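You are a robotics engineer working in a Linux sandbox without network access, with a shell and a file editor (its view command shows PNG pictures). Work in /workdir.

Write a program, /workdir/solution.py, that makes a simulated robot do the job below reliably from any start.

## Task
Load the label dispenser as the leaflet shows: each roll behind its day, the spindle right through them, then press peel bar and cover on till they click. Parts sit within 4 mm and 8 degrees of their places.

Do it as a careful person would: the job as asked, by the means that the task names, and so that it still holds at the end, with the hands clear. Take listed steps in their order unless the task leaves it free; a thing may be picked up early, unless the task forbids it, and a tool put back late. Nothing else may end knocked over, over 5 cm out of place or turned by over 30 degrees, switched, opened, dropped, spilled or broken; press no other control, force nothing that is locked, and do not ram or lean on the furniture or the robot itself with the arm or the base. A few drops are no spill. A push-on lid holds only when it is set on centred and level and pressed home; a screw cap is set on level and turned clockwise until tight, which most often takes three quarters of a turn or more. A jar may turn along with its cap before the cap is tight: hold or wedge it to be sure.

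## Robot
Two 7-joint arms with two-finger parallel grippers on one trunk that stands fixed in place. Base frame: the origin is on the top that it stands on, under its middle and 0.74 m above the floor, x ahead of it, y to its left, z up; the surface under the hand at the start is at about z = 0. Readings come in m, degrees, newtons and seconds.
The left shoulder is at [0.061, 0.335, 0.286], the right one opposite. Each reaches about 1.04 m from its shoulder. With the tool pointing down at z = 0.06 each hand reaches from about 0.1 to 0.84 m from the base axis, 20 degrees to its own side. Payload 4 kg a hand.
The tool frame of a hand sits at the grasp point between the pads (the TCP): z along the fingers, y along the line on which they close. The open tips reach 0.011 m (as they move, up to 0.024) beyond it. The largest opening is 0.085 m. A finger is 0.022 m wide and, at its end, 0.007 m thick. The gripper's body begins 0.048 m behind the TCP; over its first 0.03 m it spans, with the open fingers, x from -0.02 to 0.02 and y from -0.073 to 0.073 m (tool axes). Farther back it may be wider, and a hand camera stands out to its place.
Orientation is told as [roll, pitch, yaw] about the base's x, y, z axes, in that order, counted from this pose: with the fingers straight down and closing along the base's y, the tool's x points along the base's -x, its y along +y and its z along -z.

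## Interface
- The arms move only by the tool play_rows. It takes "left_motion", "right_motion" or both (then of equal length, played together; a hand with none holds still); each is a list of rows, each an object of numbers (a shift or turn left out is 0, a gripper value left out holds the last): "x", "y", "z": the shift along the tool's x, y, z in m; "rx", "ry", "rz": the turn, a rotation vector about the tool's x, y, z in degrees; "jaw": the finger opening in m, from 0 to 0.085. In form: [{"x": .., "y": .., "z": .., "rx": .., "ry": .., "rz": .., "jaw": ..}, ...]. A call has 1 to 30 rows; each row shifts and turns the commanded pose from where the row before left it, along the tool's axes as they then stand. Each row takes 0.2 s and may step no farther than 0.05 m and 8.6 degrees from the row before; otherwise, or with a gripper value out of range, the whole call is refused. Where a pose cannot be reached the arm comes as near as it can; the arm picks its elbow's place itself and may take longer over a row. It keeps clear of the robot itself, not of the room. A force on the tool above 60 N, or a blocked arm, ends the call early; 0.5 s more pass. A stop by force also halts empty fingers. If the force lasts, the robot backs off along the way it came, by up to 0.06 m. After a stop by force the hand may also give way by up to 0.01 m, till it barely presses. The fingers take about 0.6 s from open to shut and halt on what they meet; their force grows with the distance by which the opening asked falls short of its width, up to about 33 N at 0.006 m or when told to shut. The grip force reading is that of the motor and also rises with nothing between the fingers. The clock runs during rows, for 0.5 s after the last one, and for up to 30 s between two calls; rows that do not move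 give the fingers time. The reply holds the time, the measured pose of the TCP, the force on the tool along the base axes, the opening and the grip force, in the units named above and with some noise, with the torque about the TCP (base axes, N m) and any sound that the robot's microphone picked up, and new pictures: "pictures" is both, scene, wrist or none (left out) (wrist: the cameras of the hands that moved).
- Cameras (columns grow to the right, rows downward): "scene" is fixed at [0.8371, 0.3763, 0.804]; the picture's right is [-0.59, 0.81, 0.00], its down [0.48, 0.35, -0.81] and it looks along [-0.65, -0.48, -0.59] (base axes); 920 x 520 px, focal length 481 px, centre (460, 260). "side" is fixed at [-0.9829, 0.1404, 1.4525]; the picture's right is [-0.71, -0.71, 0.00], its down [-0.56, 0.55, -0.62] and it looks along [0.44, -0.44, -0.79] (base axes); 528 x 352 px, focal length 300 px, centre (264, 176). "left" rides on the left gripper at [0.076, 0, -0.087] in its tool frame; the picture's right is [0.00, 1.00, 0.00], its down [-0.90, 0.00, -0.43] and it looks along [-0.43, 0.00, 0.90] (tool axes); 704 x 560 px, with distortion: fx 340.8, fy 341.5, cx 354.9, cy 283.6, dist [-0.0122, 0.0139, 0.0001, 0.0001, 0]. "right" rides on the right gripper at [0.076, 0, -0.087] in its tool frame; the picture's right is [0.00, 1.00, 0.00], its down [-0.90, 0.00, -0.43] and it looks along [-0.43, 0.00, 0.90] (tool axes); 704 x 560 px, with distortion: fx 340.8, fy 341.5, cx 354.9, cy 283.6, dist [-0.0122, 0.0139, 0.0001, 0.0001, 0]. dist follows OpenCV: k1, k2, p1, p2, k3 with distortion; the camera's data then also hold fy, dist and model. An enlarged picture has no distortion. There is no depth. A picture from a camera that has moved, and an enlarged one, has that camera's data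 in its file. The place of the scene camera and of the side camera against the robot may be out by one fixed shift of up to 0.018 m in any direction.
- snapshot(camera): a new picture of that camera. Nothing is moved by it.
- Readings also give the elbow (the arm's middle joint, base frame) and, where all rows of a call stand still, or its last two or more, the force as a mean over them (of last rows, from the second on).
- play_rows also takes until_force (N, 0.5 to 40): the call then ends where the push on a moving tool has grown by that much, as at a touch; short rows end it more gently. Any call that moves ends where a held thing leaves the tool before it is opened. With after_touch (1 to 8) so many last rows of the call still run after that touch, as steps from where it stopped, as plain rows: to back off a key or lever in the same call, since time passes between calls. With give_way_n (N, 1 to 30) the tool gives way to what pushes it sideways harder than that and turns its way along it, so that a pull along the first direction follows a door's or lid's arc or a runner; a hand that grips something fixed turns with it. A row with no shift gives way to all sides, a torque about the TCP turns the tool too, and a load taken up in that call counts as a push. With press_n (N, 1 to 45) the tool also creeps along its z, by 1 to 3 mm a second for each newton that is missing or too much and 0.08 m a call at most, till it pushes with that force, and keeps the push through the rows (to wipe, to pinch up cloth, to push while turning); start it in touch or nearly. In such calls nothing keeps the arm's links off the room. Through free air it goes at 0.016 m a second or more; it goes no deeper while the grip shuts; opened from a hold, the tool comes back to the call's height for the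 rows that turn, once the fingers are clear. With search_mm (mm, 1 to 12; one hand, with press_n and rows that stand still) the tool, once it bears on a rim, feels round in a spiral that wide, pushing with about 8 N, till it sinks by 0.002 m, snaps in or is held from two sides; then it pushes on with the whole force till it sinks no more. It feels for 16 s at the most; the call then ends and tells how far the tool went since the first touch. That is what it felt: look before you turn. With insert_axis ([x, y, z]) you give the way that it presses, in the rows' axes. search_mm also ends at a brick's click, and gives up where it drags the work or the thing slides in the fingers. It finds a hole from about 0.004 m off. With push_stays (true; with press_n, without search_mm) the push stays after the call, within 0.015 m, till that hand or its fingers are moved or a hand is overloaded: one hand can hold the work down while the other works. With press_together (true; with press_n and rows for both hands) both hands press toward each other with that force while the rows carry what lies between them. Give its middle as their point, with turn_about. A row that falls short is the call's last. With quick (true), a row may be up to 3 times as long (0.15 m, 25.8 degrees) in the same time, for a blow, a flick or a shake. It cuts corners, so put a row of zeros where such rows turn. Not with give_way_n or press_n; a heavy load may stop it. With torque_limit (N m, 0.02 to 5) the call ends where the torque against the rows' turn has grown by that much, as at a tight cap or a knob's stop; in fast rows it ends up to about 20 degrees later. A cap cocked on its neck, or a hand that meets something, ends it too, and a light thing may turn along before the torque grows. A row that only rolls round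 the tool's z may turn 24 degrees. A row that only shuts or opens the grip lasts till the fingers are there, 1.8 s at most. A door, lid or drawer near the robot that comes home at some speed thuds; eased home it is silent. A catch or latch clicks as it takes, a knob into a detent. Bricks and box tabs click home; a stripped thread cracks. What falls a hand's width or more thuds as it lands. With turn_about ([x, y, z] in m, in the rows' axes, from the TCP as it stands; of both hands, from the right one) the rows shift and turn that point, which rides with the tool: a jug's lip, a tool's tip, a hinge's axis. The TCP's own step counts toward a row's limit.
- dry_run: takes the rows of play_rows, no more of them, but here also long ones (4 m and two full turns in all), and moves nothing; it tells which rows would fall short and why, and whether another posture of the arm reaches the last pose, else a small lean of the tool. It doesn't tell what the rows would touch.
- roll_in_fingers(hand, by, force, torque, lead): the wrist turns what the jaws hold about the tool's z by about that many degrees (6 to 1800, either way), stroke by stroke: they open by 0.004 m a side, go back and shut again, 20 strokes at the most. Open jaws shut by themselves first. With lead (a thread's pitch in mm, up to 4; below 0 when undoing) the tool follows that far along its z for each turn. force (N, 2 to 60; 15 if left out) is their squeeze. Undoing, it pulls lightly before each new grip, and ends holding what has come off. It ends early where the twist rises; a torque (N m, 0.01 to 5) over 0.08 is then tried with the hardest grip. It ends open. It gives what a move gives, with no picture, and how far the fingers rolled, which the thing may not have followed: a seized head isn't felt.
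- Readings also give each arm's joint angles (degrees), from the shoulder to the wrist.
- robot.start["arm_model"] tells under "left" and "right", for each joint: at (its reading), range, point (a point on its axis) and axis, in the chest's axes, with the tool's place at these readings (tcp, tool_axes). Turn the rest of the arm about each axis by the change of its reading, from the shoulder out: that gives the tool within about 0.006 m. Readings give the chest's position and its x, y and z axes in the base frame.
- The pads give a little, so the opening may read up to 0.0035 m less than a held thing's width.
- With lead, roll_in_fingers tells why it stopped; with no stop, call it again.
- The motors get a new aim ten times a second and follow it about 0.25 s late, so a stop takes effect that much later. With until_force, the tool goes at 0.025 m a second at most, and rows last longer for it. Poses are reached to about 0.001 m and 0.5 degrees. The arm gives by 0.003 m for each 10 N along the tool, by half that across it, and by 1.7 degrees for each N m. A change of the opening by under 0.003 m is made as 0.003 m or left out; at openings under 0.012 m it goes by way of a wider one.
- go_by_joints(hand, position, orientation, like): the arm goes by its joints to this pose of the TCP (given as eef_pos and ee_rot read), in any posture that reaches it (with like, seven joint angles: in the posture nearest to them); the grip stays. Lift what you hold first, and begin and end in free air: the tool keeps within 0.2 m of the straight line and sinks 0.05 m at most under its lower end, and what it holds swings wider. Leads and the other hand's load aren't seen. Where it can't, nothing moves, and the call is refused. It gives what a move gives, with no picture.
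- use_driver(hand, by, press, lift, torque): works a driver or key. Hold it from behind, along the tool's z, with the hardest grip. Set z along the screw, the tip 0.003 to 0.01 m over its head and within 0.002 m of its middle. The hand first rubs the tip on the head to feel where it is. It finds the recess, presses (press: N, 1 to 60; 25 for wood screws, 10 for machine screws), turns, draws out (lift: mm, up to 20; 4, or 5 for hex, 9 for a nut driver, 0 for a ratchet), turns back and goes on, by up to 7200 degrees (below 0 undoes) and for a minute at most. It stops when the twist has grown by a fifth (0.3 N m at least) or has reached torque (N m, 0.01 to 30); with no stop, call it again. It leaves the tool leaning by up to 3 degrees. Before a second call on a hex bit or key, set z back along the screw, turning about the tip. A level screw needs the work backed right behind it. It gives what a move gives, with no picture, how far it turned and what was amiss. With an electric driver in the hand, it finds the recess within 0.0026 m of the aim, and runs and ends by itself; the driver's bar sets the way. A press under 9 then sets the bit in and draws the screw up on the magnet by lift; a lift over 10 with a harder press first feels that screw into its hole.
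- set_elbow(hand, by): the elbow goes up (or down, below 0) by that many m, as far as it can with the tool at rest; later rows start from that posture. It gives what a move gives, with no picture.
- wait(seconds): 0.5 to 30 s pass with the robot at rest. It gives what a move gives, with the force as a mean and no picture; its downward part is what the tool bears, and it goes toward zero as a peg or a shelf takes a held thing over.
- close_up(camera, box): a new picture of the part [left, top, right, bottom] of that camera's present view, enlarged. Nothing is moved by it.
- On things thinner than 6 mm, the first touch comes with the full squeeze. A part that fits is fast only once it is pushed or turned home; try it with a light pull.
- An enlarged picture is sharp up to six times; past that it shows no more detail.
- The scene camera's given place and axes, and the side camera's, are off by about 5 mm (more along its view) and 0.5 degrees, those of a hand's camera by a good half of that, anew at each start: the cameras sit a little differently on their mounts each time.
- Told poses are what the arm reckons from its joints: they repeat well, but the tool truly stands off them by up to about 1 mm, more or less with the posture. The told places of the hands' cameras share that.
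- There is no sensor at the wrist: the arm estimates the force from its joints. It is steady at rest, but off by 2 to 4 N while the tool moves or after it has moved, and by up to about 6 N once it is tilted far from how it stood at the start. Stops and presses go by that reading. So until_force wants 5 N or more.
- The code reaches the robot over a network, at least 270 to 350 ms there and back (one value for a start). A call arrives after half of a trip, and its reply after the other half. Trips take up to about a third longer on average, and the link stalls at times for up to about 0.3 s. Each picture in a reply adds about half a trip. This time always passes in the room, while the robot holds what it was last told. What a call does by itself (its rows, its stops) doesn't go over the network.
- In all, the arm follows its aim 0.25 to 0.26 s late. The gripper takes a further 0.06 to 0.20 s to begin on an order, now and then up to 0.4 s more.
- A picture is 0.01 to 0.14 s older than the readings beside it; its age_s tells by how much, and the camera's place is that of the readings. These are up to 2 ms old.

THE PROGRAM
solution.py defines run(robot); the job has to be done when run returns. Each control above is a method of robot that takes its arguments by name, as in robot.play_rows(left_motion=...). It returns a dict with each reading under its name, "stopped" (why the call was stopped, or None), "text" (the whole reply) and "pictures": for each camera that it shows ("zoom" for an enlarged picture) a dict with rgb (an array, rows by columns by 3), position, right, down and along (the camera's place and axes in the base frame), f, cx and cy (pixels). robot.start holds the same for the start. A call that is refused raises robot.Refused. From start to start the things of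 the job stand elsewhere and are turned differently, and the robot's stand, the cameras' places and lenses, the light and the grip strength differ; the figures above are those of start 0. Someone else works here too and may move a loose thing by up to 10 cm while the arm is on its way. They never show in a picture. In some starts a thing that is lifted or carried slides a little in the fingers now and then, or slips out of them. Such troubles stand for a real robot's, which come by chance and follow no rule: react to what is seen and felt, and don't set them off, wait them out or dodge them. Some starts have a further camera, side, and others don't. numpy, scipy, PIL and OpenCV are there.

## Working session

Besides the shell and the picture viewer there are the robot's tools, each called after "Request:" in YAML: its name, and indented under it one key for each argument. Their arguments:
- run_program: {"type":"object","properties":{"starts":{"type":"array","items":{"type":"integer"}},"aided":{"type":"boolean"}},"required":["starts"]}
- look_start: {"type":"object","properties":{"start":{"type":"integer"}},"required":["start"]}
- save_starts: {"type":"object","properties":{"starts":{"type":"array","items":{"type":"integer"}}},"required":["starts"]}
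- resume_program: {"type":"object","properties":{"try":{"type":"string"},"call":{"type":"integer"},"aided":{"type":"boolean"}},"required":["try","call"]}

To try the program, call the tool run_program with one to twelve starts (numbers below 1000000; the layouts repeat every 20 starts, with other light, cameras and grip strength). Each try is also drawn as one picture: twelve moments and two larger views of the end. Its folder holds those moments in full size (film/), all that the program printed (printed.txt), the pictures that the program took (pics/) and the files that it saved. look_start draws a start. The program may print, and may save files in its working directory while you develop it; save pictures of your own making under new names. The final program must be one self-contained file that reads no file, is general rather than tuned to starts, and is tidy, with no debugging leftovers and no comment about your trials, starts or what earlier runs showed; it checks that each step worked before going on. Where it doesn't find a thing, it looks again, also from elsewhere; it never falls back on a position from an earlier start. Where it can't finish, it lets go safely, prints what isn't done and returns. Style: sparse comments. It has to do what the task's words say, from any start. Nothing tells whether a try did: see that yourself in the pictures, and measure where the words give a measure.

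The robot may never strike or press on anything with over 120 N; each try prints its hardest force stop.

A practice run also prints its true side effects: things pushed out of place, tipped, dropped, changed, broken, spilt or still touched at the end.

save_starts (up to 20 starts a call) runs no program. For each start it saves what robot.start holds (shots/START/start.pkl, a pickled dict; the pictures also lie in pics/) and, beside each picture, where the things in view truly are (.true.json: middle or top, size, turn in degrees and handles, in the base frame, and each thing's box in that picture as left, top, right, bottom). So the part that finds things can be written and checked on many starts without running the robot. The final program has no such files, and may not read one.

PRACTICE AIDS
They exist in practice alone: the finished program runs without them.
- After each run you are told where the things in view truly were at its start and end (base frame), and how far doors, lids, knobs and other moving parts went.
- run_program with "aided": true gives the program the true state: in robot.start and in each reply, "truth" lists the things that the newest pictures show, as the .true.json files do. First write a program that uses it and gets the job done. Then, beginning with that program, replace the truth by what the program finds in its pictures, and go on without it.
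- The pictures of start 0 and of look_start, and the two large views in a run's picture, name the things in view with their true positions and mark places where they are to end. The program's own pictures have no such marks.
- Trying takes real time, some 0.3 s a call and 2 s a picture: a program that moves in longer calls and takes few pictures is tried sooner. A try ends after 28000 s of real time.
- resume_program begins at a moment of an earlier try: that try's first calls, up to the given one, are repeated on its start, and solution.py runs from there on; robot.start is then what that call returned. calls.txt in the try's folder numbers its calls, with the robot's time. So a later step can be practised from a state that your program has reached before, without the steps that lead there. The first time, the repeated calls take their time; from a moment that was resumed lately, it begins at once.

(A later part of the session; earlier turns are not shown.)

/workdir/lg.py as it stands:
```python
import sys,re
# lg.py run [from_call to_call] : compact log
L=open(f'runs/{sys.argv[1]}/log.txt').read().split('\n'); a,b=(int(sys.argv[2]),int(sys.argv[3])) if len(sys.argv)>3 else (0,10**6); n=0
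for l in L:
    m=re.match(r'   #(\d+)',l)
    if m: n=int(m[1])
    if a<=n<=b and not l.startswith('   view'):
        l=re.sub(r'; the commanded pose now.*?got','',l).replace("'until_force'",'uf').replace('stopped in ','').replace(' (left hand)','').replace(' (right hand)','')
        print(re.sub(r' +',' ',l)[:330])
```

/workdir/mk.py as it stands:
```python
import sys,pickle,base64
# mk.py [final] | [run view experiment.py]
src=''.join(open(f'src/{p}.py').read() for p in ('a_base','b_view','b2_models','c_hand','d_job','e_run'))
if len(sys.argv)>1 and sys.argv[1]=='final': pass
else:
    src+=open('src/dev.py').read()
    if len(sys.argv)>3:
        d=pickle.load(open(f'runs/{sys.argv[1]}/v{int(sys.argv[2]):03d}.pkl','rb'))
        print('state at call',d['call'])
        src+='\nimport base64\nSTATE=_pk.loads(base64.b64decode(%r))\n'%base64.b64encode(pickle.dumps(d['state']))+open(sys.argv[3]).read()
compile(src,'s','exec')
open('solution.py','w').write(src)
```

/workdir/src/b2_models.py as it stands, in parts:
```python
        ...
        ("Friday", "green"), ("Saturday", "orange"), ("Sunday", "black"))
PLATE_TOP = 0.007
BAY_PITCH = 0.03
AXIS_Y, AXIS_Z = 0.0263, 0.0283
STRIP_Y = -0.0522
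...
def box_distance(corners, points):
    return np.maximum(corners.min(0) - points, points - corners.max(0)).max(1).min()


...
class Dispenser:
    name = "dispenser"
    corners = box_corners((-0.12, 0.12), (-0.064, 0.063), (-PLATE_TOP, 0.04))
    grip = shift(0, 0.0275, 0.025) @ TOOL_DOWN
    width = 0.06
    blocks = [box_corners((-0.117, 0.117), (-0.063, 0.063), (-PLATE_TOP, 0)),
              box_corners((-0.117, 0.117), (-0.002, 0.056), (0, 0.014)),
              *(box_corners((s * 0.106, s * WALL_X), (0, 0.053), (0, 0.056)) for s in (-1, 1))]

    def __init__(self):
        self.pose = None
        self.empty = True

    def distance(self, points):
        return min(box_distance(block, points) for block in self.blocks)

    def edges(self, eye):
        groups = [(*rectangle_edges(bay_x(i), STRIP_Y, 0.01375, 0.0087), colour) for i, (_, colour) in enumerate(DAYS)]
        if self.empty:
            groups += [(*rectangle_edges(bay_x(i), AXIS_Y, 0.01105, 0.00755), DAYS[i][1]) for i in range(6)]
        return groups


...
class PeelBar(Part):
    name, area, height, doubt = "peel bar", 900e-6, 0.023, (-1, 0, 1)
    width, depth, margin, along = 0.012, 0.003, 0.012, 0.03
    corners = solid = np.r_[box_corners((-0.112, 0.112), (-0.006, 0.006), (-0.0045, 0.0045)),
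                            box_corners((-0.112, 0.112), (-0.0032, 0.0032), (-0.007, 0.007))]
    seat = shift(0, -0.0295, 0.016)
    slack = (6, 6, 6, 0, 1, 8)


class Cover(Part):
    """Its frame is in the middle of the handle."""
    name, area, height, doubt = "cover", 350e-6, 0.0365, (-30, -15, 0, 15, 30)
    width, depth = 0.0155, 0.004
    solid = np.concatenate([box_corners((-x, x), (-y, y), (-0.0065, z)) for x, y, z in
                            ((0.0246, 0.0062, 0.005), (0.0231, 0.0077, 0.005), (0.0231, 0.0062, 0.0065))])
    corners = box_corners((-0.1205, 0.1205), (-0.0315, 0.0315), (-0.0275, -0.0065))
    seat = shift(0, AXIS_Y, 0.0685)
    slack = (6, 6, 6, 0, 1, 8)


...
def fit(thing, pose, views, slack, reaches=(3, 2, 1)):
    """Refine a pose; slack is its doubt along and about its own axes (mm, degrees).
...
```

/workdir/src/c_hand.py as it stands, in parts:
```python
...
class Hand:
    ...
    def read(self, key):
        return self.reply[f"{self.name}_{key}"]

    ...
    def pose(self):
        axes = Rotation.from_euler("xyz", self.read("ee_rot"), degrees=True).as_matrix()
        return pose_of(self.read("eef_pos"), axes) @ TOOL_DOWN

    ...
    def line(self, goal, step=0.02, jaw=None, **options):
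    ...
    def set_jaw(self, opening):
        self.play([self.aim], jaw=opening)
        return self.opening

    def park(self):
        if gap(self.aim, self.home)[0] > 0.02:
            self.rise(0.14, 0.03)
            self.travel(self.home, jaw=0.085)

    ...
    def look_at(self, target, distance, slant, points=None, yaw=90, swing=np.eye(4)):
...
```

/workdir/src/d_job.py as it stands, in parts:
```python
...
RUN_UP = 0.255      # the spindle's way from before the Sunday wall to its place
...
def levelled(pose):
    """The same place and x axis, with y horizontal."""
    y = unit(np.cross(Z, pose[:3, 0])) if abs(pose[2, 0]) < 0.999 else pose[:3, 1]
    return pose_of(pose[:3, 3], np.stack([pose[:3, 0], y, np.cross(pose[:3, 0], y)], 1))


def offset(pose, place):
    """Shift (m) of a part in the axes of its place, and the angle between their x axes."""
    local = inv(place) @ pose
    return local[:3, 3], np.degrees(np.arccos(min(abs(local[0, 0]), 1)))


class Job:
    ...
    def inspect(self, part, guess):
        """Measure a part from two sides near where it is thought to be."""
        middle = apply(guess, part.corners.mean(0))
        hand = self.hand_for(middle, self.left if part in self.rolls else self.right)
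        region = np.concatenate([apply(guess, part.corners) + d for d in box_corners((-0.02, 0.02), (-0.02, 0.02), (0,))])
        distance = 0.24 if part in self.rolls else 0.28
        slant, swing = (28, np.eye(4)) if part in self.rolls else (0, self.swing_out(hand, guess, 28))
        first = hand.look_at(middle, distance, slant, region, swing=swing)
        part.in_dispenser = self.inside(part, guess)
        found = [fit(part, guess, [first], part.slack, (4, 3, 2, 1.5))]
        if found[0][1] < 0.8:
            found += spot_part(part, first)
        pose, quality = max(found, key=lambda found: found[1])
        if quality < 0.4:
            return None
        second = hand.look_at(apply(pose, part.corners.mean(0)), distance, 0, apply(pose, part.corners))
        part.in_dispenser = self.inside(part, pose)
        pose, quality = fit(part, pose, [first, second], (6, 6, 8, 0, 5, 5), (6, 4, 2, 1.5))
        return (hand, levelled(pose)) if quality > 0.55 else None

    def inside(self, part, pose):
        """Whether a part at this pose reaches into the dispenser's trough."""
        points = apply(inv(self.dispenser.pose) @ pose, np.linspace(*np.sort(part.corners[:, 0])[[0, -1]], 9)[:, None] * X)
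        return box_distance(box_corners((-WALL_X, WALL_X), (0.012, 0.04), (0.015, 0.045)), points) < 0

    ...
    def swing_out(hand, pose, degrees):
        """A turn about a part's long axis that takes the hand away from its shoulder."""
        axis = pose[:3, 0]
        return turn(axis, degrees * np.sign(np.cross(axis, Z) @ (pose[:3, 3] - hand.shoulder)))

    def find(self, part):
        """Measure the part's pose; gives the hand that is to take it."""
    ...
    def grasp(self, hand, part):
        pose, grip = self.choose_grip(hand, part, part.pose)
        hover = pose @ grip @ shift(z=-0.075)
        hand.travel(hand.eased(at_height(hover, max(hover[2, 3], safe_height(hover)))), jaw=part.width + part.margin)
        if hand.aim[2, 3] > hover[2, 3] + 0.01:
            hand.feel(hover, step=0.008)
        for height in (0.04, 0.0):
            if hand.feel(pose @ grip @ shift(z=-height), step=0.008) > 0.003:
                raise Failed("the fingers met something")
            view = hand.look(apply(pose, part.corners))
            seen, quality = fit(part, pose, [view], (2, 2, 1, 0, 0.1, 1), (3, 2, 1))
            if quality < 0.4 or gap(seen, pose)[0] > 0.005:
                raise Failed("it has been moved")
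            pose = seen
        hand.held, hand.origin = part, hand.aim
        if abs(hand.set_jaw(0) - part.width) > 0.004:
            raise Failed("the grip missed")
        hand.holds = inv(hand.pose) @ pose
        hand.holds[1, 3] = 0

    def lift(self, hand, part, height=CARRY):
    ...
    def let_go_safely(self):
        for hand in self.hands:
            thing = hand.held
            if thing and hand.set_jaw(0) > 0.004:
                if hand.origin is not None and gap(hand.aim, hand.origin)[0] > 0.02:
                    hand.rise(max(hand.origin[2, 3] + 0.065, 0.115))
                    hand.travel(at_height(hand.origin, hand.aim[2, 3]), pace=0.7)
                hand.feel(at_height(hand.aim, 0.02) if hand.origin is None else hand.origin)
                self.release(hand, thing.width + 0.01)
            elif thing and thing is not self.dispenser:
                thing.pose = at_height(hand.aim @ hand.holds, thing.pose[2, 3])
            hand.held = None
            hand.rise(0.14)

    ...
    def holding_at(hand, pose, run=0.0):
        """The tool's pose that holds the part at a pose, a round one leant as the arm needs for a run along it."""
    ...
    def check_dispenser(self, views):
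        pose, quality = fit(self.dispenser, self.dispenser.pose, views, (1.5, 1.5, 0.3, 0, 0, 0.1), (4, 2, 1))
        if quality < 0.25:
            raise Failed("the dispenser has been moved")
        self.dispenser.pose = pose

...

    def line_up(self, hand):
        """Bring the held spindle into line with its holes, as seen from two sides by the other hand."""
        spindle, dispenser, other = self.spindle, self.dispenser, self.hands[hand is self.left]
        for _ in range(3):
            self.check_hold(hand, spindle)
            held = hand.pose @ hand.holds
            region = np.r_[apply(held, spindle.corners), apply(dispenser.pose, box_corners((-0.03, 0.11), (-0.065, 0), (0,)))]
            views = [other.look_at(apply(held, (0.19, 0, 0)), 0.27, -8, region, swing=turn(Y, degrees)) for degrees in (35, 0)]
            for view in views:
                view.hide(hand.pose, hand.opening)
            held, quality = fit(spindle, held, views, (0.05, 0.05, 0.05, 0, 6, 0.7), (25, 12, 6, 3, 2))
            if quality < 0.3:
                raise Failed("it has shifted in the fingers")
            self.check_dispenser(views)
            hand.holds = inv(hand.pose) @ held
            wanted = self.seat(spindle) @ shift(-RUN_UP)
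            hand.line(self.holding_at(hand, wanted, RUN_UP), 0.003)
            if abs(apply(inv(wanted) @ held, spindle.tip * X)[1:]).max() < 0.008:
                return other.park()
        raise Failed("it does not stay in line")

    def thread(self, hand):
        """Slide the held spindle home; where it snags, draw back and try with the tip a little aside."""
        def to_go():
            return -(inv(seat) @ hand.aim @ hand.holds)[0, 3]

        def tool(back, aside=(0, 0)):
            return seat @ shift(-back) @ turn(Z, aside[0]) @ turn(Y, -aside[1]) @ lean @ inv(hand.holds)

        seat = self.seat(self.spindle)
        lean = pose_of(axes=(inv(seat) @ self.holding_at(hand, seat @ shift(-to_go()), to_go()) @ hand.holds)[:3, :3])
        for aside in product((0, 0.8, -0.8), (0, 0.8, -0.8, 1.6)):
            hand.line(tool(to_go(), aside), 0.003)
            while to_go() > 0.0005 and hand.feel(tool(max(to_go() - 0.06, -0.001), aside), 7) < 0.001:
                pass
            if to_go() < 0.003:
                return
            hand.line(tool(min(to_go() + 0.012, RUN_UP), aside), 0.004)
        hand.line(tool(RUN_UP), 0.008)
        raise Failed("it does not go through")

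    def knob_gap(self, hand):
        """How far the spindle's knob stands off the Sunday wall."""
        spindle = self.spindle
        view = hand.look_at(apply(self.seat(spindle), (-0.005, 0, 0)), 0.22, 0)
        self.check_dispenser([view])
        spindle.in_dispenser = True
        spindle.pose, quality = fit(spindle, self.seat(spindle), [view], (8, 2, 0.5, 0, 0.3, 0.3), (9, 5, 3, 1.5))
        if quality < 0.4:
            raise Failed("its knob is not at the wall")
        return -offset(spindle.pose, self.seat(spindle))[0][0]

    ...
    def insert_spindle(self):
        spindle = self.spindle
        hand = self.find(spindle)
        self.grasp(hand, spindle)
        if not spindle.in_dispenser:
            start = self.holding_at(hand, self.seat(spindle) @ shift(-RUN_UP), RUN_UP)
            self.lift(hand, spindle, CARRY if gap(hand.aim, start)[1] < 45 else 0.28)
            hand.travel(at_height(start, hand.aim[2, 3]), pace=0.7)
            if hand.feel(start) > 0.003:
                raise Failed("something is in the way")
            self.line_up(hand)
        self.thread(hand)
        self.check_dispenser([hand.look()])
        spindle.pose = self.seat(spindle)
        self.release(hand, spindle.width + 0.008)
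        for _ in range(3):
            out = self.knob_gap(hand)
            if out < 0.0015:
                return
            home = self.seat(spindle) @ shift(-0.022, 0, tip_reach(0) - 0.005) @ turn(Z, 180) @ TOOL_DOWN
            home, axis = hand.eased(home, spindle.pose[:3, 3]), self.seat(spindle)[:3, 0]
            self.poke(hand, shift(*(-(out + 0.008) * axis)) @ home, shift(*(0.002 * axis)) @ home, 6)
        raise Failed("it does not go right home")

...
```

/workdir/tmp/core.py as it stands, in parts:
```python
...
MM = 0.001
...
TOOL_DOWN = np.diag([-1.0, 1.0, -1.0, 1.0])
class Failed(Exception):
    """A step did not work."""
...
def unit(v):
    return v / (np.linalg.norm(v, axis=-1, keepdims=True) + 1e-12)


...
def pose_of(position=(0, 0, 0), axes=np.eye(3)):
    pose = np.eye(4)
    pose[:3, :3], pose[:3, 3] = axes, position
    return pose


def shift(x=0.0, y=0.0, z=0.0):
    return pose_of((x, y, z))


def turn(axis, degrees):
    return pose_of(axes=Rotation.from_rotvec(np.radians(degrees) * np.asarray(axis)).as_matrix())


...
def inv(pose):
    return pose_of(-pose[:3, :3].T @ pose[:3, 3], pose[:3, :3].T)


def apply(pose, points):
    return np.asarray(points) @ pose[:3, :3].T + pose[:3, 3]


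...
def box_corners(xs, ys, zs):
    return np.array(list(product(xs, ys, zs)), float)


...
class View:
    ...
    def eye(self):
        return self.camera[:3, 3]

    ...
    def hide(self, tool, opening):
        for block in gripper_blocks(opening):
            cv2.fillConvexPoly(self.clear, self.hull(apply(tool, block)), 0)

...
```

```bash
cd /workdir && python3 lg.py 017_start0 | cut -c1-230 | sed -n 1,110p
```

```text
 #3 t=359 l [231.3 -15.7 171.6] [-0.2, 20.3, 90.0] F[0.1, 0.3, 1.3] w85.1 j54 11 0 127 -26 26 57 
fit dispenser in see_dispenser v[1]: [257.7 -30.3 7.2] yaw -89.85 tilt 0.00 q=0.69 moved [ 0.1 1. 0.2 0. 0. -0.1]
fit Monday roll in sits v[1]: [283.3 58.2 36.3] yaw -89.58 tilt -0.80 q=0.75 moved [ 1.6 -0.5 0.8 0. 0.8 0.3]
fit Tuesday roll in sits v[1]: [283.3 29.9 35.7] yaw -89.52 tilt -1.18 q=0.82 moved [-0.1 -0.6 0.2 0. 1.2 0.3]
fit Wednesday roll in sits v[1]: [284.1 -1.3 35.9] yaw -89.98 tilt -1.07 q=0.72 moved [ 1.1 0.2 0.3 0. 1.1 -0.1]
fit Thursday roll in sits v[1]: [281.3 -31.3 36.6] yaw -89.23 tilt -0.17 q=0.80 moved [ 1.1 -2.7 1.1 0. 0.2 0.6]
fit Friday roll in sits v[1]: [281.3 -60.6 36.4] yaw -90.03 tilt -0.10 q=0.70 moved [ 0.4 -2.8 0.8 0. 0.1 -0.2]
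fit Saturday roll in sits v[1]: [285. -89.8 36.7] yaw -89.29 tilt 0.23 q=0.72 moved [-0.4 0.8 1.1 0. -0.2 0.6]
fit Sunday roll in sits v[1]: [ 282.2 -120.1 35.9] yaw -91.10 tilt 0.48 q=0.72 moved [-0.1 -2. 0.3 -0. -0.5 -1.3]
[np.True_, np.True_, np.True_, np.True_, np.True_, np.True_, np.True_] ['stopped', 'text', 't', 'left_eef_pos', 'left_ee_rot', 'left_contact_force', 'left_torque', 'left_gripper_width', 'left_finger_force', 'left_joint angles', 'l
 #5 t=364 l [449.4 450.2 281.4] [0.0, 0.2, 90.0] F[-0.1, 0.1, 1.1] w85.1 j6 16 31 94 -9 72 117 
 #6 t=367 r [ 355.9 -261.1 261.7] [-13.5, 8.3, -92.4] F[0.5, -1.3, 0.2] w85.1 j0 11 -3 104 -9 76 87 
 #8 t=370 r [ 389.5 -357.3 168. ] [-30.7, 22.5, -102.5] F[1.4, -0.2, -0.8] w85.1 j-19 37 0 94 -15 83 110 
fit spindle in inspect v[3]: [ 309.1 -437.8 15.9] yaw 88.91 tilt 0.68 q=0.93 moved [-0.5 1. -1.5 -0. -0.4 -0.2]
 #10 t=373 r [ 309.1 -356. 186.9] [-0.2, 24.9, -90.1] F[1.6, -0.6, -0.5] w85.1 j-33 11 -1 126 -24 59 137 
fit spindle in inspect v[3, 4]: [ 310.6 -436.4 18.5] yaw 88.93 tilt 0.66 q=0.93 moved [ 1.5 -1.5 2.6 0. 0. 0. ]
 #12 t=376 r [ 310.4 -440.7 110.4] [-0.1, 0.6, -91.2] F[-0.6, -0.6, -0.6] w26.8 j-21 15 3 133 -3 31 116 
 #13 t=378 r [ 309.6 -440.8 75.7] [-0.2, 0.6, -91.2] {uf: 7} F[-0.8, -1.1, -0.4] w26.8 j-22 21 2 136 -4 22 117 
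fit spindle in grasp v[5]: [ 310.9 -435.2 18.7] yaw 88.64 tilt 0.67 q=0.83 moved [ 1.1 -0.2 0.1 0. -0. -0.3]
 #15 t=381 r [ 310. -439.3 35.3] [-0.1, 0.6, -91.2] {uf: 7} F[-0.2, -1.2, 0.4] w26.8 j-23 29 1 138 -4 12 117 
fit spindle in grasp v[6]: [ 310.8 -435.7 18.1] yaw 88.62 tilt 0.68 q=0.88 moved [-0.5 0.1 -0.6 0. -0. -0. ]
 #17 t=383 r [ 310. -439.3 35.4] [-0.1, 0.6, -91.2] F[-0.4, -1.3, 0.4] w19.6 j-23 29 1 138 -4 12 117 
 #18 t=385 r [ 309.8 -439.5 47.1] [-0.1, 0.4, -91.2] F[-1.1, -1.1, -3.0] w19.6 j-21 27 3 137 -6 15 120 
 #19 t=386 r [ 309.8 -439.8 97.4] [-0.1, 0.4, -91.2] F[-0.7, 0.6, -1.8] w19.6 j-20 17 5 134 -4 27 117 
 #20 t=388 r [ 286.2 -416.9 97.4] [-4.1, -0.2, -89.8] F[0.7, -1.6, -2.2] w19.6 j-14 17 6 136 0 30 110 
 #21 t=390 r [ 285.8 -417.2 52.9] [-4.2, -0.1, -89.8] {uf: 7} F[0.0, 0.9, -1.0] w19.6 j-15 25 4 139 -1 18 111 
fit spindle in check_hold v[7]: [ 285.3 -414.3 35.3] yaw 87.75 tilt 2.19 q=0.63 moved [-0.7 -0.8 -0.4 0. -2.4 -2.1]
 #23 t=397 l [ 377. -173.6 174. ] [40.0, 26.9, 111.0] F[-0.5, 1.3, -0.7] w85.1 j38 48 6 77 -54 72 70 
 #25 t=400 l [ 286.9 -173.2 199.3] [-0.2, 33.5, 89.9] F[0.3, 0.3, -0.4] w85.1 j62 23 8 109 -51 28 77 
fit spindle in line_up v[8, 9]: [ 285.2 -414.5 35.2] yaw 90.08 tilt -0.24 q=0.70 moved [-0. 0. 0. -0. 2.6 2.2]
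fit dispenser in check_dispenser v[8, 9]: [257.9 -30.3 7.4] yaw -89.85 tilt 0.00 q=0.79 moved [ 0. 0.1 0.1 0. 0. -0. ]
 #27 t=402 r [ 285.6 -416.5 53.6] [-4.1, -0.2, -89.8] F[-0.1, 0.8, -0.8] w19.3 j-15 25 4 139 -1 18 111 
 #28 t=408 l [449.5 450.5 280.5] [0.1, 0.1, 90.2] F[-0.6, -0.7, 0.9] w85.1 j14 17 42 94 -12 72 120 
 #29 t=409 r [ 285.7 -416.6 53.6] [-4.1, -0.2, -89.8] F[-0.3, 0.8, -1.0] w19.3 j-15 25 4 139 -1 18 111 
 #30 t=412 r [ 285.8 -356.3 53.9] [-4.1, 0.2, -89.8] {uf: 7} F[-1.1, -1.6, -3.8] w19.3 j-3 24 3 141 -4 17 101 
 #31 t=416 r [ 285.5 -296.9 54. ] [-4.1, 0.2, -89.8] {uf: 7} F[0.6, -2.0, -1.8] w19.3 j12 24 6 141 -11 18 94 
 #32 t=419 r [ 284.9 -236.8 54. ] [-4.1, 0.1, -89.8] {uf: 7} F[0.4, -1.8, -3.0] w19.3 j25 25 6 139 -13 19 83 
 #33 t=422 r [ 284.5 -194.8 52.9] [-4.1, 0.3, -89.8] {uf: 7} F[0.1, 0.7, -5.5] w19.3 j33 26 6 136 -14 21 76 row 11: TOUCH
 #34 t=423 r [ 284.7 -194. 52.8] [-4.1, 0.4, -89.8] {uf: 7} F[0.5, -0.4, -5.5] w19.3 j33 26 6 136 -14 21 76 row 2: TOUCH
 #35 t=424 r [ 285. -205.8 53.6] [-4.2, 0.3, -89.6] F[-2.4, 2.5, -6.4] w19.3 j30 26 6 137 -13 20 77 
 #36 t=426 r [ 285. -207.2 53.7] [-4.1, 0.5, -89.6] F[-1.5, 0.7, -5.9] w19.3 j30 26 5 137 -13 20 78 
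 #37 t=427 r [ 285.4 -194. 52.9] [-4.0, 0.8, -89.7] {uf: 7} F[1.2, -2.1, -4.7] w19.3 j31 26 5 136 -13 20 76 row 5: TOUCH
 #38 t=428 r [ 284.9 -193.7 52.9] [-4.1, 0.8, -89.6] {uf: 7} F[-1.2, -1.3, -4.3] w19.3 j31 26 5 136 -13 20 76 row 2: TOUCH
 #39 t=430 r [ 285.2 -206. 53.6] [-4.0, 0.8, -89.6] F[-1.6, 3.5, -6.1] w19.3 j29 26 4 137 -13 20 78 
 #40 t=431 r [ 285.4 -205.7 53.8] [-4.4, -0.3, -89.6] F[-1.2, -1.3, -5.7] w19.3 j31 26 6 136 -12 21 76 
 #41 t=433 r [ 285. -192.5 53.2] [-4.2, -0.3, -89.8] {uf: 7} F[0.5, 1.5, -6.8] w19.3 j33 26 6 135 -12 21 73 row 5: TOUCH
 #42 t=435 r [ 284.7 -170.1 52.3] [-4.1, -0.7, -89.9] {uf: 7} F[-1.4, 1.9, -9.5] w19.3 j38 27 6 133 -12 23 69 row 7: TOUCH
 #43 t=437 r [ 285.7 -182.1 54.7] [-4.2, -1.0, -89.4] F[-1.8, 4.4, -8.7] w19.3 j36 26 7 134 -11 23 70 
 #44 t=438 r [ 286.2 -183.3 54.7] [-4.1, 1.3, -89.3] F[-1.6, 2.5, -9.4] w19.3 j32 26 4 135 -13 21 74 
 #45 t=439 r [ 286.3 -171.8 53.4] [-4.1, 1.5, -89.5] {uf: 7} F[1.6, -0.4, -9.5] w19.3 j33 27 3 134 -13 21 72 row 5: TOUCH
 #46 t=441 r [ 285.1 -171.6 53.6] [-4.1, 1.6, -89.7] {uf: 7} F[1.9, 1.1, -9.7] w19.3 j33 26 3 134 -13 21 72 row 3: TOUCH
 #47 t=442 r [ 286. -183.4 55.1] [-4.1, 1.6, -89.7] F[0.3, 1.4, -9.5] w19.3 j31 26 3 135 -13 21 74 
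 #48 t=443 r [ 286. -183.2 55.6] [-4.0, 0.7, -89.5] F[-0.4, -0.8, -7.6] w19.3 j33 26 4 135 -12 21 72 
 #49 t=445 r [ 285.7 -171.5 53.6] [-4.1, 0.4, -89.3] {uf: 7} F[-0.5, 0.8, -10.4] w19.3 j35 27 4 134 -11 22 70 row 5: TOUCH
 #50 t=446 r [ 285.6 -171.2 53.3] [-4.1, 0.2, -89.2] {uf: 7} F[-0.4, 2.1, -8.0] w19.3 j35 27 4 134 -11 22 70 row 2: TOUCH
 #51 t=448 r [ 285.6 -182.1 54.8] [-4.0, 0.2, -88.8] F[-0.2, 2.7, -10.4] w19.3 j34 26 4 135 -11 22 71 
 #52 t=449 r [ 285.7 -183.9 54.2] [-4.0, 0.6, -88.8] F[1.4, -1.0, -10.0] w19.3 j32 26 3 135 -11 21 72 
 #53 t=451 r [ 285. -169.3 53.7] [-4.0, 0.8, -89.0] {uf: 7} F[-1.3, 0.9, -8.9] w19.3 j34 27 3 134 -11 22 70 row 5: TOUCH
 #54 t=452 r [ 285.4 -169.2 53.2] [-4.2, 1.0, -89.0] {uf: 7} F[1.3, 0.0, -8.6] w19.3 j34 27 3 134 -11 22 70 row 2: TOUCH
 #55 t=453 r [ 285.2 -180.4 57.1] [-4.1, 0.9, -88.8] F[1.5, 3.4, -9.8] w19.3 j32 26 3 135 -11 22 71 
 #56 t=454 r [ 285.7 -180.3 58.3] [-3.9, -0.2, -88.9] F[1.1, 2.7, -8.4] w19.3 j34 26 4 134 -9 23 69 
 #57 t=456 r [ 284.4 -171.5 58.1] [-4.1, -0.8, -88.8] {uf: 7} F[-1.3, 0.5, -10.0] w19.3 j37 26 5 133 -9 24 67 row 5: TOUCH
 #58 t=458 r [ 285.9 -168.3 56.7] [-3.9, -0.8, -89.0] {uf: 7} F[0.3, 1.7, -10.8] w19.3 j37 26 5 133 -9 23 66 row 3: TOUCH
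 #59 t=459 r [ 285. -180.1 54. ] [-4.1, -0.3, -88.9] F[2.1, 2.3, -8.6] w19.3 j34 26 4 134 -9 22 69 
 #60 t=460 r [ 285. -181.8 54. ] [-4.0, 1.5, -88.8] F[2.2, 2.5, -8.4] w19.3 j30 26 1 135 -11 20 72 
 #61 t=462 r [ 284.1 -171.7 53.6] [-4.3, 1.7, -88.6] {uf: 7} F[-1.0, 2.0, -5.9] w19.3 j31 27 1 134 -11 21 71 row 4: TOUCH
 #62 t=463 r [ 284.6 -171.9 53.7] [-4.3, 1.7, -88.7] {uf: 7} F[0.4, -1.1, -6.6] w19.3 j31 26 1 134 -11 21 71 row 2: TOUCH
 #63 t=465 r [ 284.6 -183.9 54.1] [-3.8, 1.7, -88.6] F[0.8, 0.1, -3.4] w19.3 j29 26 0 136 -10 20 72 
 #64 t=466 r [ 284. -183.6 54.4] [-3.8, 0.9, -90.3] F[-2.6, -0.9, -2.9] w19.3 j31 26 2 136 -10 20 70 
 #65 t=467 r [ 284. -161.6 53.1] [-4.3, 0.5, -90.3] {uf: 7} F[-2.1, -5.2, -6.4] w19.3 j35 27 2 133 -10 22 66 
fit dispenser in check_dispenser v[10]: [257.3 -28.7 7.3] yaw -89.89 tilt 0.00 q=0.98 moved [-1.6 -0.5 -0. 0. 0. -0. ]
 #67 t=470 r [ 284.1 -161.4 53.5] [-4.1, 0.4, -90.3] F[-0.6, 0.2, 0.9] w28.4 j36 27 3 133 -10 22 66 
 #68 t=471 r [ 284.7 -160. 64.7] [-4.1, 0.4, -90.2] F[-0.6, -0.4, -1.3] w28.4 j36 25 3 132 -9 25 65 
 #69 t=472 r [ 284.4 -159.9 127.7] [-4.1, 0.4, -90.2] F[-1.3, -1.0, -1.8] w28.4 j38 15 5 128 -6 39 61 
 #70 t=474 r [ 288.7 -190.9 145.2] [-3.9, 22.4, -91.5] F[-0.8, 0.7, -0.6] w85.1 j0 11 -6 137 -35 38 113 
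fit dispenser in check_dispenser v[11]: [257. -29.5 6.8] yaw -89.92 tilt 0.00 q=0.78 moved [ 0.8 -0.4 -0.5 0. 0. -0. ]
fit spindle in knob_gap v[11]: [ 283.6 -158.7 34.9] yaw 90.07 tilt 0.01 q=0.88 moved [-1.3 -0.2 -0.2 -0. -0. -0. ]
{'name': 'roll spindle', 'centre': [0.283, -0.044, 0.034], 'size': [0.02, 0.02, 0.254], 'yaw': -180.0, 'tilt': 90, 'foot_top_z': [0.021, 0.047]}
 #72 t=478 r [ 423.1 -355.4 166.8] [-30.1, 22.3, -103.0] F[-0.7, -0.3, -1.9] w85.1 j-15 39 4 88 -18 86 109 
fit peel bar in inspect v[12]: [ 347. -318.1 20.5] yaw -90.26 tilt 1.16 q=1.00 moved [-1.3 0.8 2.8 0. 0.4 0.4]
 #74 t=481 r [ 344.6 -352.8 188.2] [-0.1, 25.3, -90.1] F[0.7, 0.5, -0.4] w85.1 j-25 14 3 121 -26 60 135 
fit peel bar in inspect v[12, 13]: [ 347. -319. 20.5] yaw -90.89 tilt -0.00 q=1.00 moved [ 0.9 0. -0. -0. 1.2 -0.6]
 #76 t=483 r [ 347.1 -289.2 115.5] [0.0, 0.0, -90.5] F[-0.6, -1.8, -1.2] w23.9 j15 16 9 130 -4 33 86 
 #77 t=486 r [ 347.6 -289.2 80.3] [0.0, 0.0, -90.6] {uf: 7} F[0.0, -0.4, -0.5] w23.9 j13 22 7 133 -6 24 88 
fit peel bar in grasp v[14]: [ 346.8 -318.6 21.1] yaw -90.92 tilt 0.06 q=1.00 moved [-0.5 -0.3 0.6 -0. -0.1 -0. ]
 #79 t=488 r [ 347.1 -288.6 40.8] [0.0, 0.0, -90.5] {uf: 7} F[-1.1, -0.4, -1.6] w23.9 j11 29 4 135 -8 15 89 
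fit peel bar in grasp v[15]: [ 346.7 -318.4 20.9] yaw -90.91 tilt 0.06 q=0.98 moved [-0.1 -0.1 -0.2 0. -0. 0. ]
 #81 t=490 r [ 347.2 -288.7 41. ] [0.0, 0.0, -91.0] F[-0.5, -0.5, -1.2] w12.1 j11 29 4 135 -8 15 89 
 #82 t=492 r [ 347.1 -288.2 53.6] [0.0, 0.0, -91.1] F[-0.6, -0.1, -1.3] w12.1 j12 26 5 134 -7 18 88 
 #83 t=493 r [ 346.7 -288.9 96.8] [0.1, 0.0, -91.1] F[0.9, -0.9, -1.4] w12.1 j13 19 7 132 -5 28 86 
 #84 t=497 r [226.5 -0.4 95.5] [0.1, -0.1, -90.1] F[0.7, 1.0, -1.8] w12.1 j68 26 7 118 -5 35 32 
 #85 t=499 r [ 2.267e+02 -1.000e-01 7.130e+01] [0.1, -0.1, -90.2] {uf: 7} F[-0.7, -0.8, 0.5] w12.1 j68 29 6 119 -6 31 32 
fit peel bar in check_hold v[16]: [226.6 -30.1 51.9] yaw -90.16 tilt 0.07 q=0.87 moved [ 0.7 0.7 0.4 -0. 0.1 -0.1]
fit dispenser in check_dispenser v[16]: [256.3 -29. 7. ] yaw -90.00 tilt 0.00 q=0.65 moved [-0.4 -0.7 0.2 0. 0. -0.1]
 #87 t=501 r [225.3 1.6 63. ] [0.1, -0.1, -90.1] F[-0.3, -0.1, -0.7] w12.1 j68 30 6 119 -6 29 32 
 #88 t=503 r [226.1 1.2 42.1] [0.0, 0.0, -90.1] {uf: 8} F[-1.3, -1.1, 3.8] w12.1 j67 33 5 120 -6 25 33 
 #89 t=506 r [226.5 0.8 41. ] [0.1, -0.1, -90.1] {uf: 30} F[-1.0, 0.1, 0.0] w12.1 j67 34 5 120 -6 25 33 heard: snap | row 10: TOUCH
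 #90 t=507 r [225.7 1.8 41. ] [0.1, -0.1, -90.1] F[-0.5, 0.8, -1.6] w20.0 j67 34 5 120 -6 25 33 
 #91 t=509 r [225. 1.4 52.7] [0.1, 0.0, -90.1] F[-1.4, 0.4, -2.3] w20.0 j67 32 5 120 -6 27 32 
 #92 t=510 r [225.4 1.3 115.8] [0.1, 0.0, -90.1] F[0.2, 0.5, -0.8] w20.0 j68 24 6 117 -4 39 30 
 #93 t=511 r [225.2 1.1 120.2] [0.1, -0.1, -90.1] F[0.0, 0.7, 0.0] w20.0 j68 23 6 116 -3 39 30 
 #94 t=513 r [242.6 -33.4 169.7] [-3.2, 14.5, -90.8] F[1.0, 0.1, -1.3] w85.1 j47 11 0 125 -20 35 58 
fit dispenser in see_dispenser v[17]: [256.2 -29.3 7.2] yaw -89.82 tilt 0.00 q=0.67 moved [ 0.3 -0.1 0.2 0. 0. 0.2]
fit peel bar in sits v[17]: [226.2 -29.1 20.6] yaw -89.84 tilt 0.49 q=0.94 moved [-0.3 -0.5 -2.6 -0. -0.5 -0. ]
 #96 t=519 r [ 554.5 -343.6 302. ] [-29.3, 22.5, -101.9] F[0.6, 0.1, 0.1] w85.1 j-20 52 -22 39 -8 117 83 right hand out of reach, approached as far as the arm can: row 19 (row 19: joint 6 at its end (1 is at the shoulder); short b
Traceback (most recent call last):
 File "solution.py", line 1417, in run
 experiment(job, robot)
 ~~~~~~~~~~^^^^^^^^^^^^
 File "solution.py", line 1437, in experiment
```

```bash
cd /workdir && cat lq.py lg.py show.py offline.py; ls runs; cat x.py
```

```text
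import sys,re,subprocess
# lq.py run [from to]: log without plain moves
out=subprocess.run(['python3','lg.py',*sys.argv[1:]],capture_output=True,text=True).stdout.split('\n')
for l in out:
    if l.startswith(' #') and not re.search('TOUCH|heard|stop|left the|reach|REFUSED',l): continue
    print(re.sub(r' j-?\d+( -?\d+){6}','',l).replace(' tilt',' t').replace(' yaw',' y').replace('moved ','')[:200])
import sys,re
# lg.py run [from_call to_call] : compact log
L=open(f'runs/{sys.argv[1]}/log.txt').read().split('\n'); a,b=(int(sys.argv[2]),int(sys.argv[3])) if len(sys.argv)>3 else (0,10**6); n=0
for l in L:
    m=re.match(r'   #(\d+)',l)
    if m: n=int(m[1])
    if a<=n<=b and not l.startswith('   view'):
        l=re.sub(r'; the commanded pose now.*?got','',l).replace("'until_force'",'uf').replace('stopped in ','').replace(' (left hand)','').replace(' (right hand)','')
        print(re.sub(r' +',' ',l)[:330])
import sys,pickle,cv2,numpy as np
def im(run,i):
    d=pickle.load(open(f'runs/{run}/v{i:03d}.pkl','rb')); return cv2.imdecode(d['picture']['rgb'],1)[:,:,::-1]
def sheet(ims,cols,w,out='tmp/a.png'):
    h=int(w*560/704); ims=[cv2.resize(np.ascontiguousarray(i),(w,h),interpolation=cv2.INTER_AREA) for i in ims]
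    while len(ims)%cols: ims.append(ims[0]*0)
    cv2.imwrite(out,np.vstack([np.hstack(ims[i:i+cols]) for i in range(0,len(ims),cols)]))
if __name__=='__main__':
    # show.py cols width run:i,i,i ...
    ims=[]
    for a in sys.argv[3:]:
        r,l=a.split(':'); ims+=[im(r,int(i)) for i in l.split(',')]
    sheet(ims,int(sys.argv[1]),int(sys.argv[2]))
import pickle,glob,cv2,numpy as np,types
def core(*parts):
    ns={}
    src=''.join(open(f'src/{p}.py').read() for p in parts)
    open('tmp/core.py','w').write(src)
    exec(compile(src,'tmp/core.py','exec'),ns); return ns
def rec(run,i):
    d=pickle.load(open(f'runs/{run}/v{i:03d}.pkl','rb')); d['picture']['rgb']=cv2.imdecode(d['picture']['rgb'],1); return d
def mkview(ns,run,i,hands=None):
    d=rec(run,i)
    h=hands.get(d['name']) if hands is not None else None
    if h is None:
        h=types.SimpleNamespace(name=d['name'],bracket=d['bracket'],mount=d['mount'],gain=d.get('gain'),lens=d['lens'])
        if hands is not None: hands[d['name']]=h
    h.opening=d['opening']
    v=ns['View'](h,d['picture']); v.truth=d['truth']; return v
def draw(ns,view,items):
    im=np.ascontiguousarray(view.lens['rgb'][:,:,::-1]).copy()
    im[view.clear<.5]=im[view.clear<.5]*.5+np.array([60,0,60])
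    for thing,pose in items:
        if pose is None: continue
        for p,t,o,c in thing.edges(ns['apply'](ns['inv'](pose),view.eye)):
            q,n,f,vis=view.find_edges(ns['apply'](pose,p),t@pose[:3,:3].T,o@pose[:3,:3].T,c,0.0015)
            P=view.project(ns['apply'](pose,p))
            for a,b,ff,vv in zip(P,q,f,vis):
                if vv: cv2.circle(im,tuple(((a-.5)*16).astype(int)),16,(0,255,0) if ff and np.linalg.norm(a-b)<2*max(.5,view.scale(pose[:3,3])*2e-4) else (255,0,255),-1,cv2.LINE_AA,4)
    return im
002_start0
003_start0
004_start0
005_start1
006_start1
006_start11
006_start13
006_start16
006_start2
006_start7
007_start1
008_start1
009_start1
010_start1
011_start1
012_start0
013_start0
014_start0
015_start0
016_start0
017_start0
def experiment(job, robot):
    L, R = job.hands
    job.rolls[6].done = True
    L.mount = from_step(np.array([-5.28,1.55,3.28,-0.01,0.14,0.02])/[1e3,1e3,1e3,57.3,57.3,57.3])
    R.mount = from_step(np.array([1.67,-1.74,-1.76,0.32,-0.06,0.])/[1e3,1e3,1e3,57.3,57.3,57.3])
    job.check_rolls()
    log([r.done for r in job.rolls], list(L.reply))
    job.insert_spindle()
    log(robot.truth.get('roll spindle'))
    job.press_on(job.bar)
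    job.press_on(job.cover)
    R.park()
```

```bash
cd /workdir && cp -r src tmp/src_v1 && python3 - <<'E'
import re
p='src/b2_models.py'; s=open(p).read()
s=s.replace("PLATE_TOP = 0.007","PLATE_TOP = 0.008").replace("AXIS_Y, AXIS_Z = 0.0263, 0.0283","AXIS_Y, AXIS_Z = 0.0263, 0.0273")
s=s.replace("seat = shift(0, -0.0295, 0.016)","seat = shift(0, -0.0295, 0.015)").replace("seat = shift(0, AXIS_Y, 0.0685)","seat = shift(0, AXIS_Y, 0.0675)")
s=s.replace("grip = shift(0, 0.0275, 0.025) @ TOOL_DOWN","grip = shift(0, 0.0275, 0.024) @ TOOL_DOWN").replace("(-0.002, 0.056), (0, 0.014))","(-0.002, 0.056), (0, 0.013))").replace("(0, 0.053), (0, 0.056))","(0, 0.053), (0, 0.055))")
s=s.replace('''    seat = shift(0, AXIS_Y, 0.0675)
    slack = (6, 6, 6, 0, 1, 8)
''','''    seat = shift(0, AXIS_Y, 0.0675)
    slack = (6, 6, 6, 0, 1, 8)

    def distance(self, points):
        return min(box_distance(self.corners, points), box_distance(self.solid, points))
''')
open(p,'w').write(s)

p='src/d_job.py'; s=open(p).read()
s=s.replace('''        slant, swing = (28, np.eye(4)) if part in self.rolls else (0, self.swing_out(hand, guess, 28))
''','''        slender = part in (self.spindle, self.bar) and middle[0] < 0.38
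        slant, swing = (0, self.swing_out(hand, guess, 28)) if slender else (28, np.eye(4))
''')
a=s.index('    def line_up(self, hand):'); b=s.index('    def knob_gap(self, hand):')
s=s[:a]+'''    def line_up(self, hand):
        """Bring the held spindle into line with its holes, as seen from two sides by the other hand."""
        spindle, dispenser, other = self.spindle, self.dispenser, self.hands[hand is self.left]
        for _ in range(3):
            held = hand.pose @ hand.holds
            region = np.r_[apply(held, spindle.corners), apply(dispenser.pose, box_corners((-0.03, 0.11), (-0.065, 0), (0,)))]
            views = [other.look_at(apply(held, (0.19, 0, 0)), 0.27, -8, region, swing=turn(Y, degrees)) for degrees in (35, 0)]
            for view in views:
                view.hide(hand.pose, hand.opening)
            held, quality = fit(spindle, held, views, (1.5, 1.5, 2, 0, 6, 0.7), (25, 12, 6, 3, 2))
            if quality < 0.3:
                raise Failed("it has shifted in the fingers")
            self.check_dispenser(views)
            hand.holds = inv(hand.pose) @ held
            wanted = self.seat(spindle) @ shift(-RUN_UP)
            hand.line(self.holding_at(hand, wanted, RUN_UP), 0.003)
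            if abs(apply(inv(wanted) @ held, spindle.tip * X)[1:]).max() < 0.008:
                return other.park()
        raise Failed("it does not stay in line")

    def thread(self, hand):
        """Slide the held spindle home, yielding sideways; where it snags, draw back and aim the tip a little aside."""
        def to_go():
            return -(inv(seat) @ hand.aim @ hand.holds)[0, 3]

        def tool(back, yaw=0, tilt=0):
            pivot = back if back < self.spindle.tip - 0.025 else 0
            aimed = seat @ shift(pivot - back) @ turn(Z, yaw) @ turn(Y, -tilt) @ shift(-pivot)
            return aimed @ lean @ inv(hand.holds)

        seat, idle = self.seat(self.spindle), hand.force
        lean = pose_of(axes=(inv(seat) @ self.holding_at(hand, seat @ shift(-to_go()), to_go()) @ hand.holds)[:3, :3])
        for aside in product((0, 0.7, -0.7), (0, 0.7, -0.7, 1.4)):
            stalls = 0
            while stalls < 2:
                before = to_go()
                hand.line(tool(before, *aside), 0.003)
                hand.line(tool(max(before - 0.04, -0.003), *aside), 0.005, until_force=7)
                if to_go() < 0.0015:
                    return
                sideways = (hand.force - idle) @ seat[:3, :3] * (0, 1, 1)
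                if np.linalg.norm(sideways) > 4:
                    seat = seat @ shift(*(0.3 * MM * sideways))
                stalls += before - to_go() < 0.003
            hand.line(tool(min(to_go() + 0.012, RUN_UP), *aside), 0.004)
        raise Failed("it does not go through")

    def withdraw(self, hand):
        """Draw the held spindle out of the dispenser."""
        held = hand.aim @ hand.holds
        inserted = RUN_UP + offset(held, self.seat(self.spindle))[0][0]
        if inserted > 0.005 and self.inside(self.spindle, held):
            hand.line(shift(*(-inserted * held[:3, 0])) @ hand.aim, 0.006)

'''+s[b:]
s=s.replace('''        hand = self.find(spindle)
        self.grasp(hand, spindle)
        if not spindle.in_dispenser:
''','''        hand = self.find(spindle)
        if spindle.in_dispenser:
            knob, out = spindle.pose[:3, 3], -offset(spindle.pose, self.seat(spindle))[0][0]
            ahead = apply(self.seat(spindle), max(0.014, 0.1 - out) * X)
            spindle.pose = levelled(pose_of(knob, np.outer(unit(ahead - knob), X)))
        self.grasp(hand, spindle)
        if not spindle.in_dispenser:
''')
s=s.replace('''            if thing and hand.set_jaw(0) > 0.004:
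                if hand.origin''','''            if thing and hand.set_jaw(0) > 0.004:
                if thing is self.spindle:
                    self.withdraw(hand)
                if hand.origin''')
s=s.replace('''        hand.held, hand.origin = part, hand.aim
        if abs(hand.set_jaw(0) - part.width) > 0.004:
            raise Failed("the grip missed")
        hand.holds = inv(hand.pose) @ pose
        hand.holds[1, 3] = 0
''','''        hand.held, hand.origin, hand.holds = part, hand.aim, inv(hand.pose) @ pose
        hand.holds[1, 3] = 0
        if abs(hand.set_jaw(0) - part.width) > 0.004:
            raise Failed("the grip missed")
''')
open(p,'w').write(s)
E
python3 mk.py && grep -n "holds" src/c_hand.py
```

```text
(no output)
```

Request:
run_program:
  starts: [3,4]
  aided: true

```text
start 3: the program ran to its end; ended at 615 s after 336 calls; force stops 0; side effects: none; picture: runs/018_start3/film.png
truly, at the start (base frame, m): label dispenser middle [0.285, 0.023, 0.032], turned 128.0 degrees; monday label roll middle [0.248, 0.315, 0.034], turned -3.0 degrees; tuesday label roll middle [0.33, 0.227, 0.034], turned -3.0 degrees; wednesday label roll middle [0.339, 0.394, 0.034], turned -3.0 degrees; thursday label roll middle [0.246, 0.259, 0.034], turned -3.0 degrees; friday label roll middle [0.336, 0.339, 0.034], turned -3.0 degrees; saturday label roll middle [0.251, 0.371, 0.034], turned -3.0 degrees; sunday label roll middle [0.333, 0.283, 0.034], turned -3.0 degrees; roll spindle middle [0.308, -0.284, 0.021], turned 180.0 degrees; peel bar middle [0.342, -0.282, 0.023], turned -90.0 degrees; dispenser cover middle [0.409, -0.283, 0.025], turned -90.0 degrees; label dispenser leaflet middle [0.576, 0.057, 0.133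], turned -90.0 degrees; parts rest middle [0.367, -0.283, 0.01], turned -90.0 degrees; roll board middle [0.291, 0.313, 0.007], turned -93.0 degrees
truly, at the end (base frame, m): label dispenser middle [0.258, 0.027, 0.032], turned -91.0 degrees; monday label roll middle [0.286, 0.118, 0.036], turned -1.0 degrees; tuesday label roll middle [0.286, 0.088, 0.035], turned 179.0 degrees; wednesday label roll middle [0.285, 0.058, 0.035], turned 179.0 degrees; thursday label roll middle [0.285, 0.028, 0.036], turned -1.0 degrees; friday label roll middle [0.284, -0.002, 0.035], turned 179.0 degrees; saturday label roll middle [0.284, -0.032, 0.036], turned -1.0 degrees; sunday label roll middle [0.284, -0.062, 0.035], turned 179.0 degrees; roll spindle middle [0.285, 0.013, 0.034], turned 179.0 degrees; peel bar middle [0.229, 0.028, 0.023], turned -91.0 degrees; dispenser cover middle [0.285, 0.027, 0.065], turned -91.0 degrees; green t-shirt middle [0.392, -0.678, 0.044], its own corners (two of the hem, then the upper outer ends) [[0.297, -0.687, 0.005], [0.402, -0.658, 0.002], [0.311, -0.807, 0.012], [0.322, -0.618, 0.001]], the middle of its top edge [0.503, -0.71, 0.005], 12% lying open; parts rest middle [0.368, -0.282, 0.01], turned -90.0 degrees; roll board middle [0.292, 0.313, 0.007], turned -93.0 degrees
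peel bar: it does not click

start 4: the program ran to its end; ended at 614 s after 319 calls; force stops 0; side effects: none; picture: runs/018_start4/film.png
truly, at the start (base frame, m): label dispenser middle [0.274, 0.133, 0.032], turned 149.0 degrees; monday label roll middle [0.245, 0.399, 0.034], turned -2.0 degrees; tuesday label roll middle [0.328, 0.312, 0.034], turned -2.0 degrees; wednesday label roll middle [0.334, 0.48, 0.034], turned -2.0 degrees; thursday label roll middle [0.243, 0.343, 0.034], turned -2.0 degrees; friday label roll middle [0.332, 0.424, 0.034], turned -2.0 degrees; saturday label roll middle [0.247, 0.455, 0.034], turned -2.0 degrees; sunday label roll middle [0.33, 0.368, 0.034], turned -2.0 degrees; roll spindle middle [0.308, -0.197, 0.021], turned -179.0 degrees; peel bar middle [0.343, -0.194, 0.023], turned -89.0 degrees; dispenser cover middle [0.41, -0.193, 0.025], turned -89.0 degrees; label dispenser leaflet middle [0.579, 0.061, 0.133], turned -95.0 degrees; roll board middle [0.288, 0.398, 0.007], turned -92.0 degrees; parts rest middle [0.368, -0.194, 0.01], turned -89.0 degrees
truly, at the end (base frame, m): label dispenser middle [0.257, 0.122, 0.032], turned -89.0 degrees; monday label roll middle [0.283, 0.212, 0.036], turned 1.0 degrees; tuesday label roll middle [0.283, 0.183, 0.035], turned -180.0 degrees; wednesday label roll middle [0.284, 0.153, 0.035], turned -180.0 degrees; thursday label roll middle [0.284, 0.123, 0.035], turned 1.0 degrees; friday label roll middle [0.284, 0.093, 0.035], turned -180.0 degrees; saturday label roll middle [0.284, 0.063, 0.036], turned 1.0 degrees; sunday label roll middle [0.285, 0.033, 0.035], turned -180.0 degrees; roll spindle middle [0.284, 0.108, 0.034],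 turned -179.0 degrees; peel bar middle [0.228, 0.122, 0.023], turned -89.0 degrees; dispenser cover middle [0.284, 0.122, 0.065], turned -89.0 degrees; green t-shirt middle [0.392, -0.578, 0.044], its own corners (two of the hem, then the upper outer ends) [[0.297, -0.587, 0.005], [0.402, -0.558, 0.002], [0.311, -0.707, 0.012], [0.322, -0.518, 0.001]], the middle of its top edge [0.503, -0.61, 0.005], 12% lying open; roll board middle [0.286, 0.398, 0.007], turned -92.0 degrees; parts rest middle [0.368, -0.194, 0.01], turned -89.0 degrees
truly, parts that move: brown delivery carton back wall turns from 90 (shut) to 0 (open) degrees: 178 at the start, 178 to 178 on the way, 178 at the end; brown delivery carton back bottom flap turns from 90 (shut) to 0 (open) degrees: 0 at the start, 0 to 0 on the way, 0 at the end; brown delivery carton left wall turns from 90 (shut) to 0 (open) degrees: 2 at the start, 2 to 2 on the way, 2 at the end; brown delivery carton left bottom flap turns from 90 (shut) to 0 (open) degrees: 0 at the start, 0 to 0 on the way, 0 at the end
```

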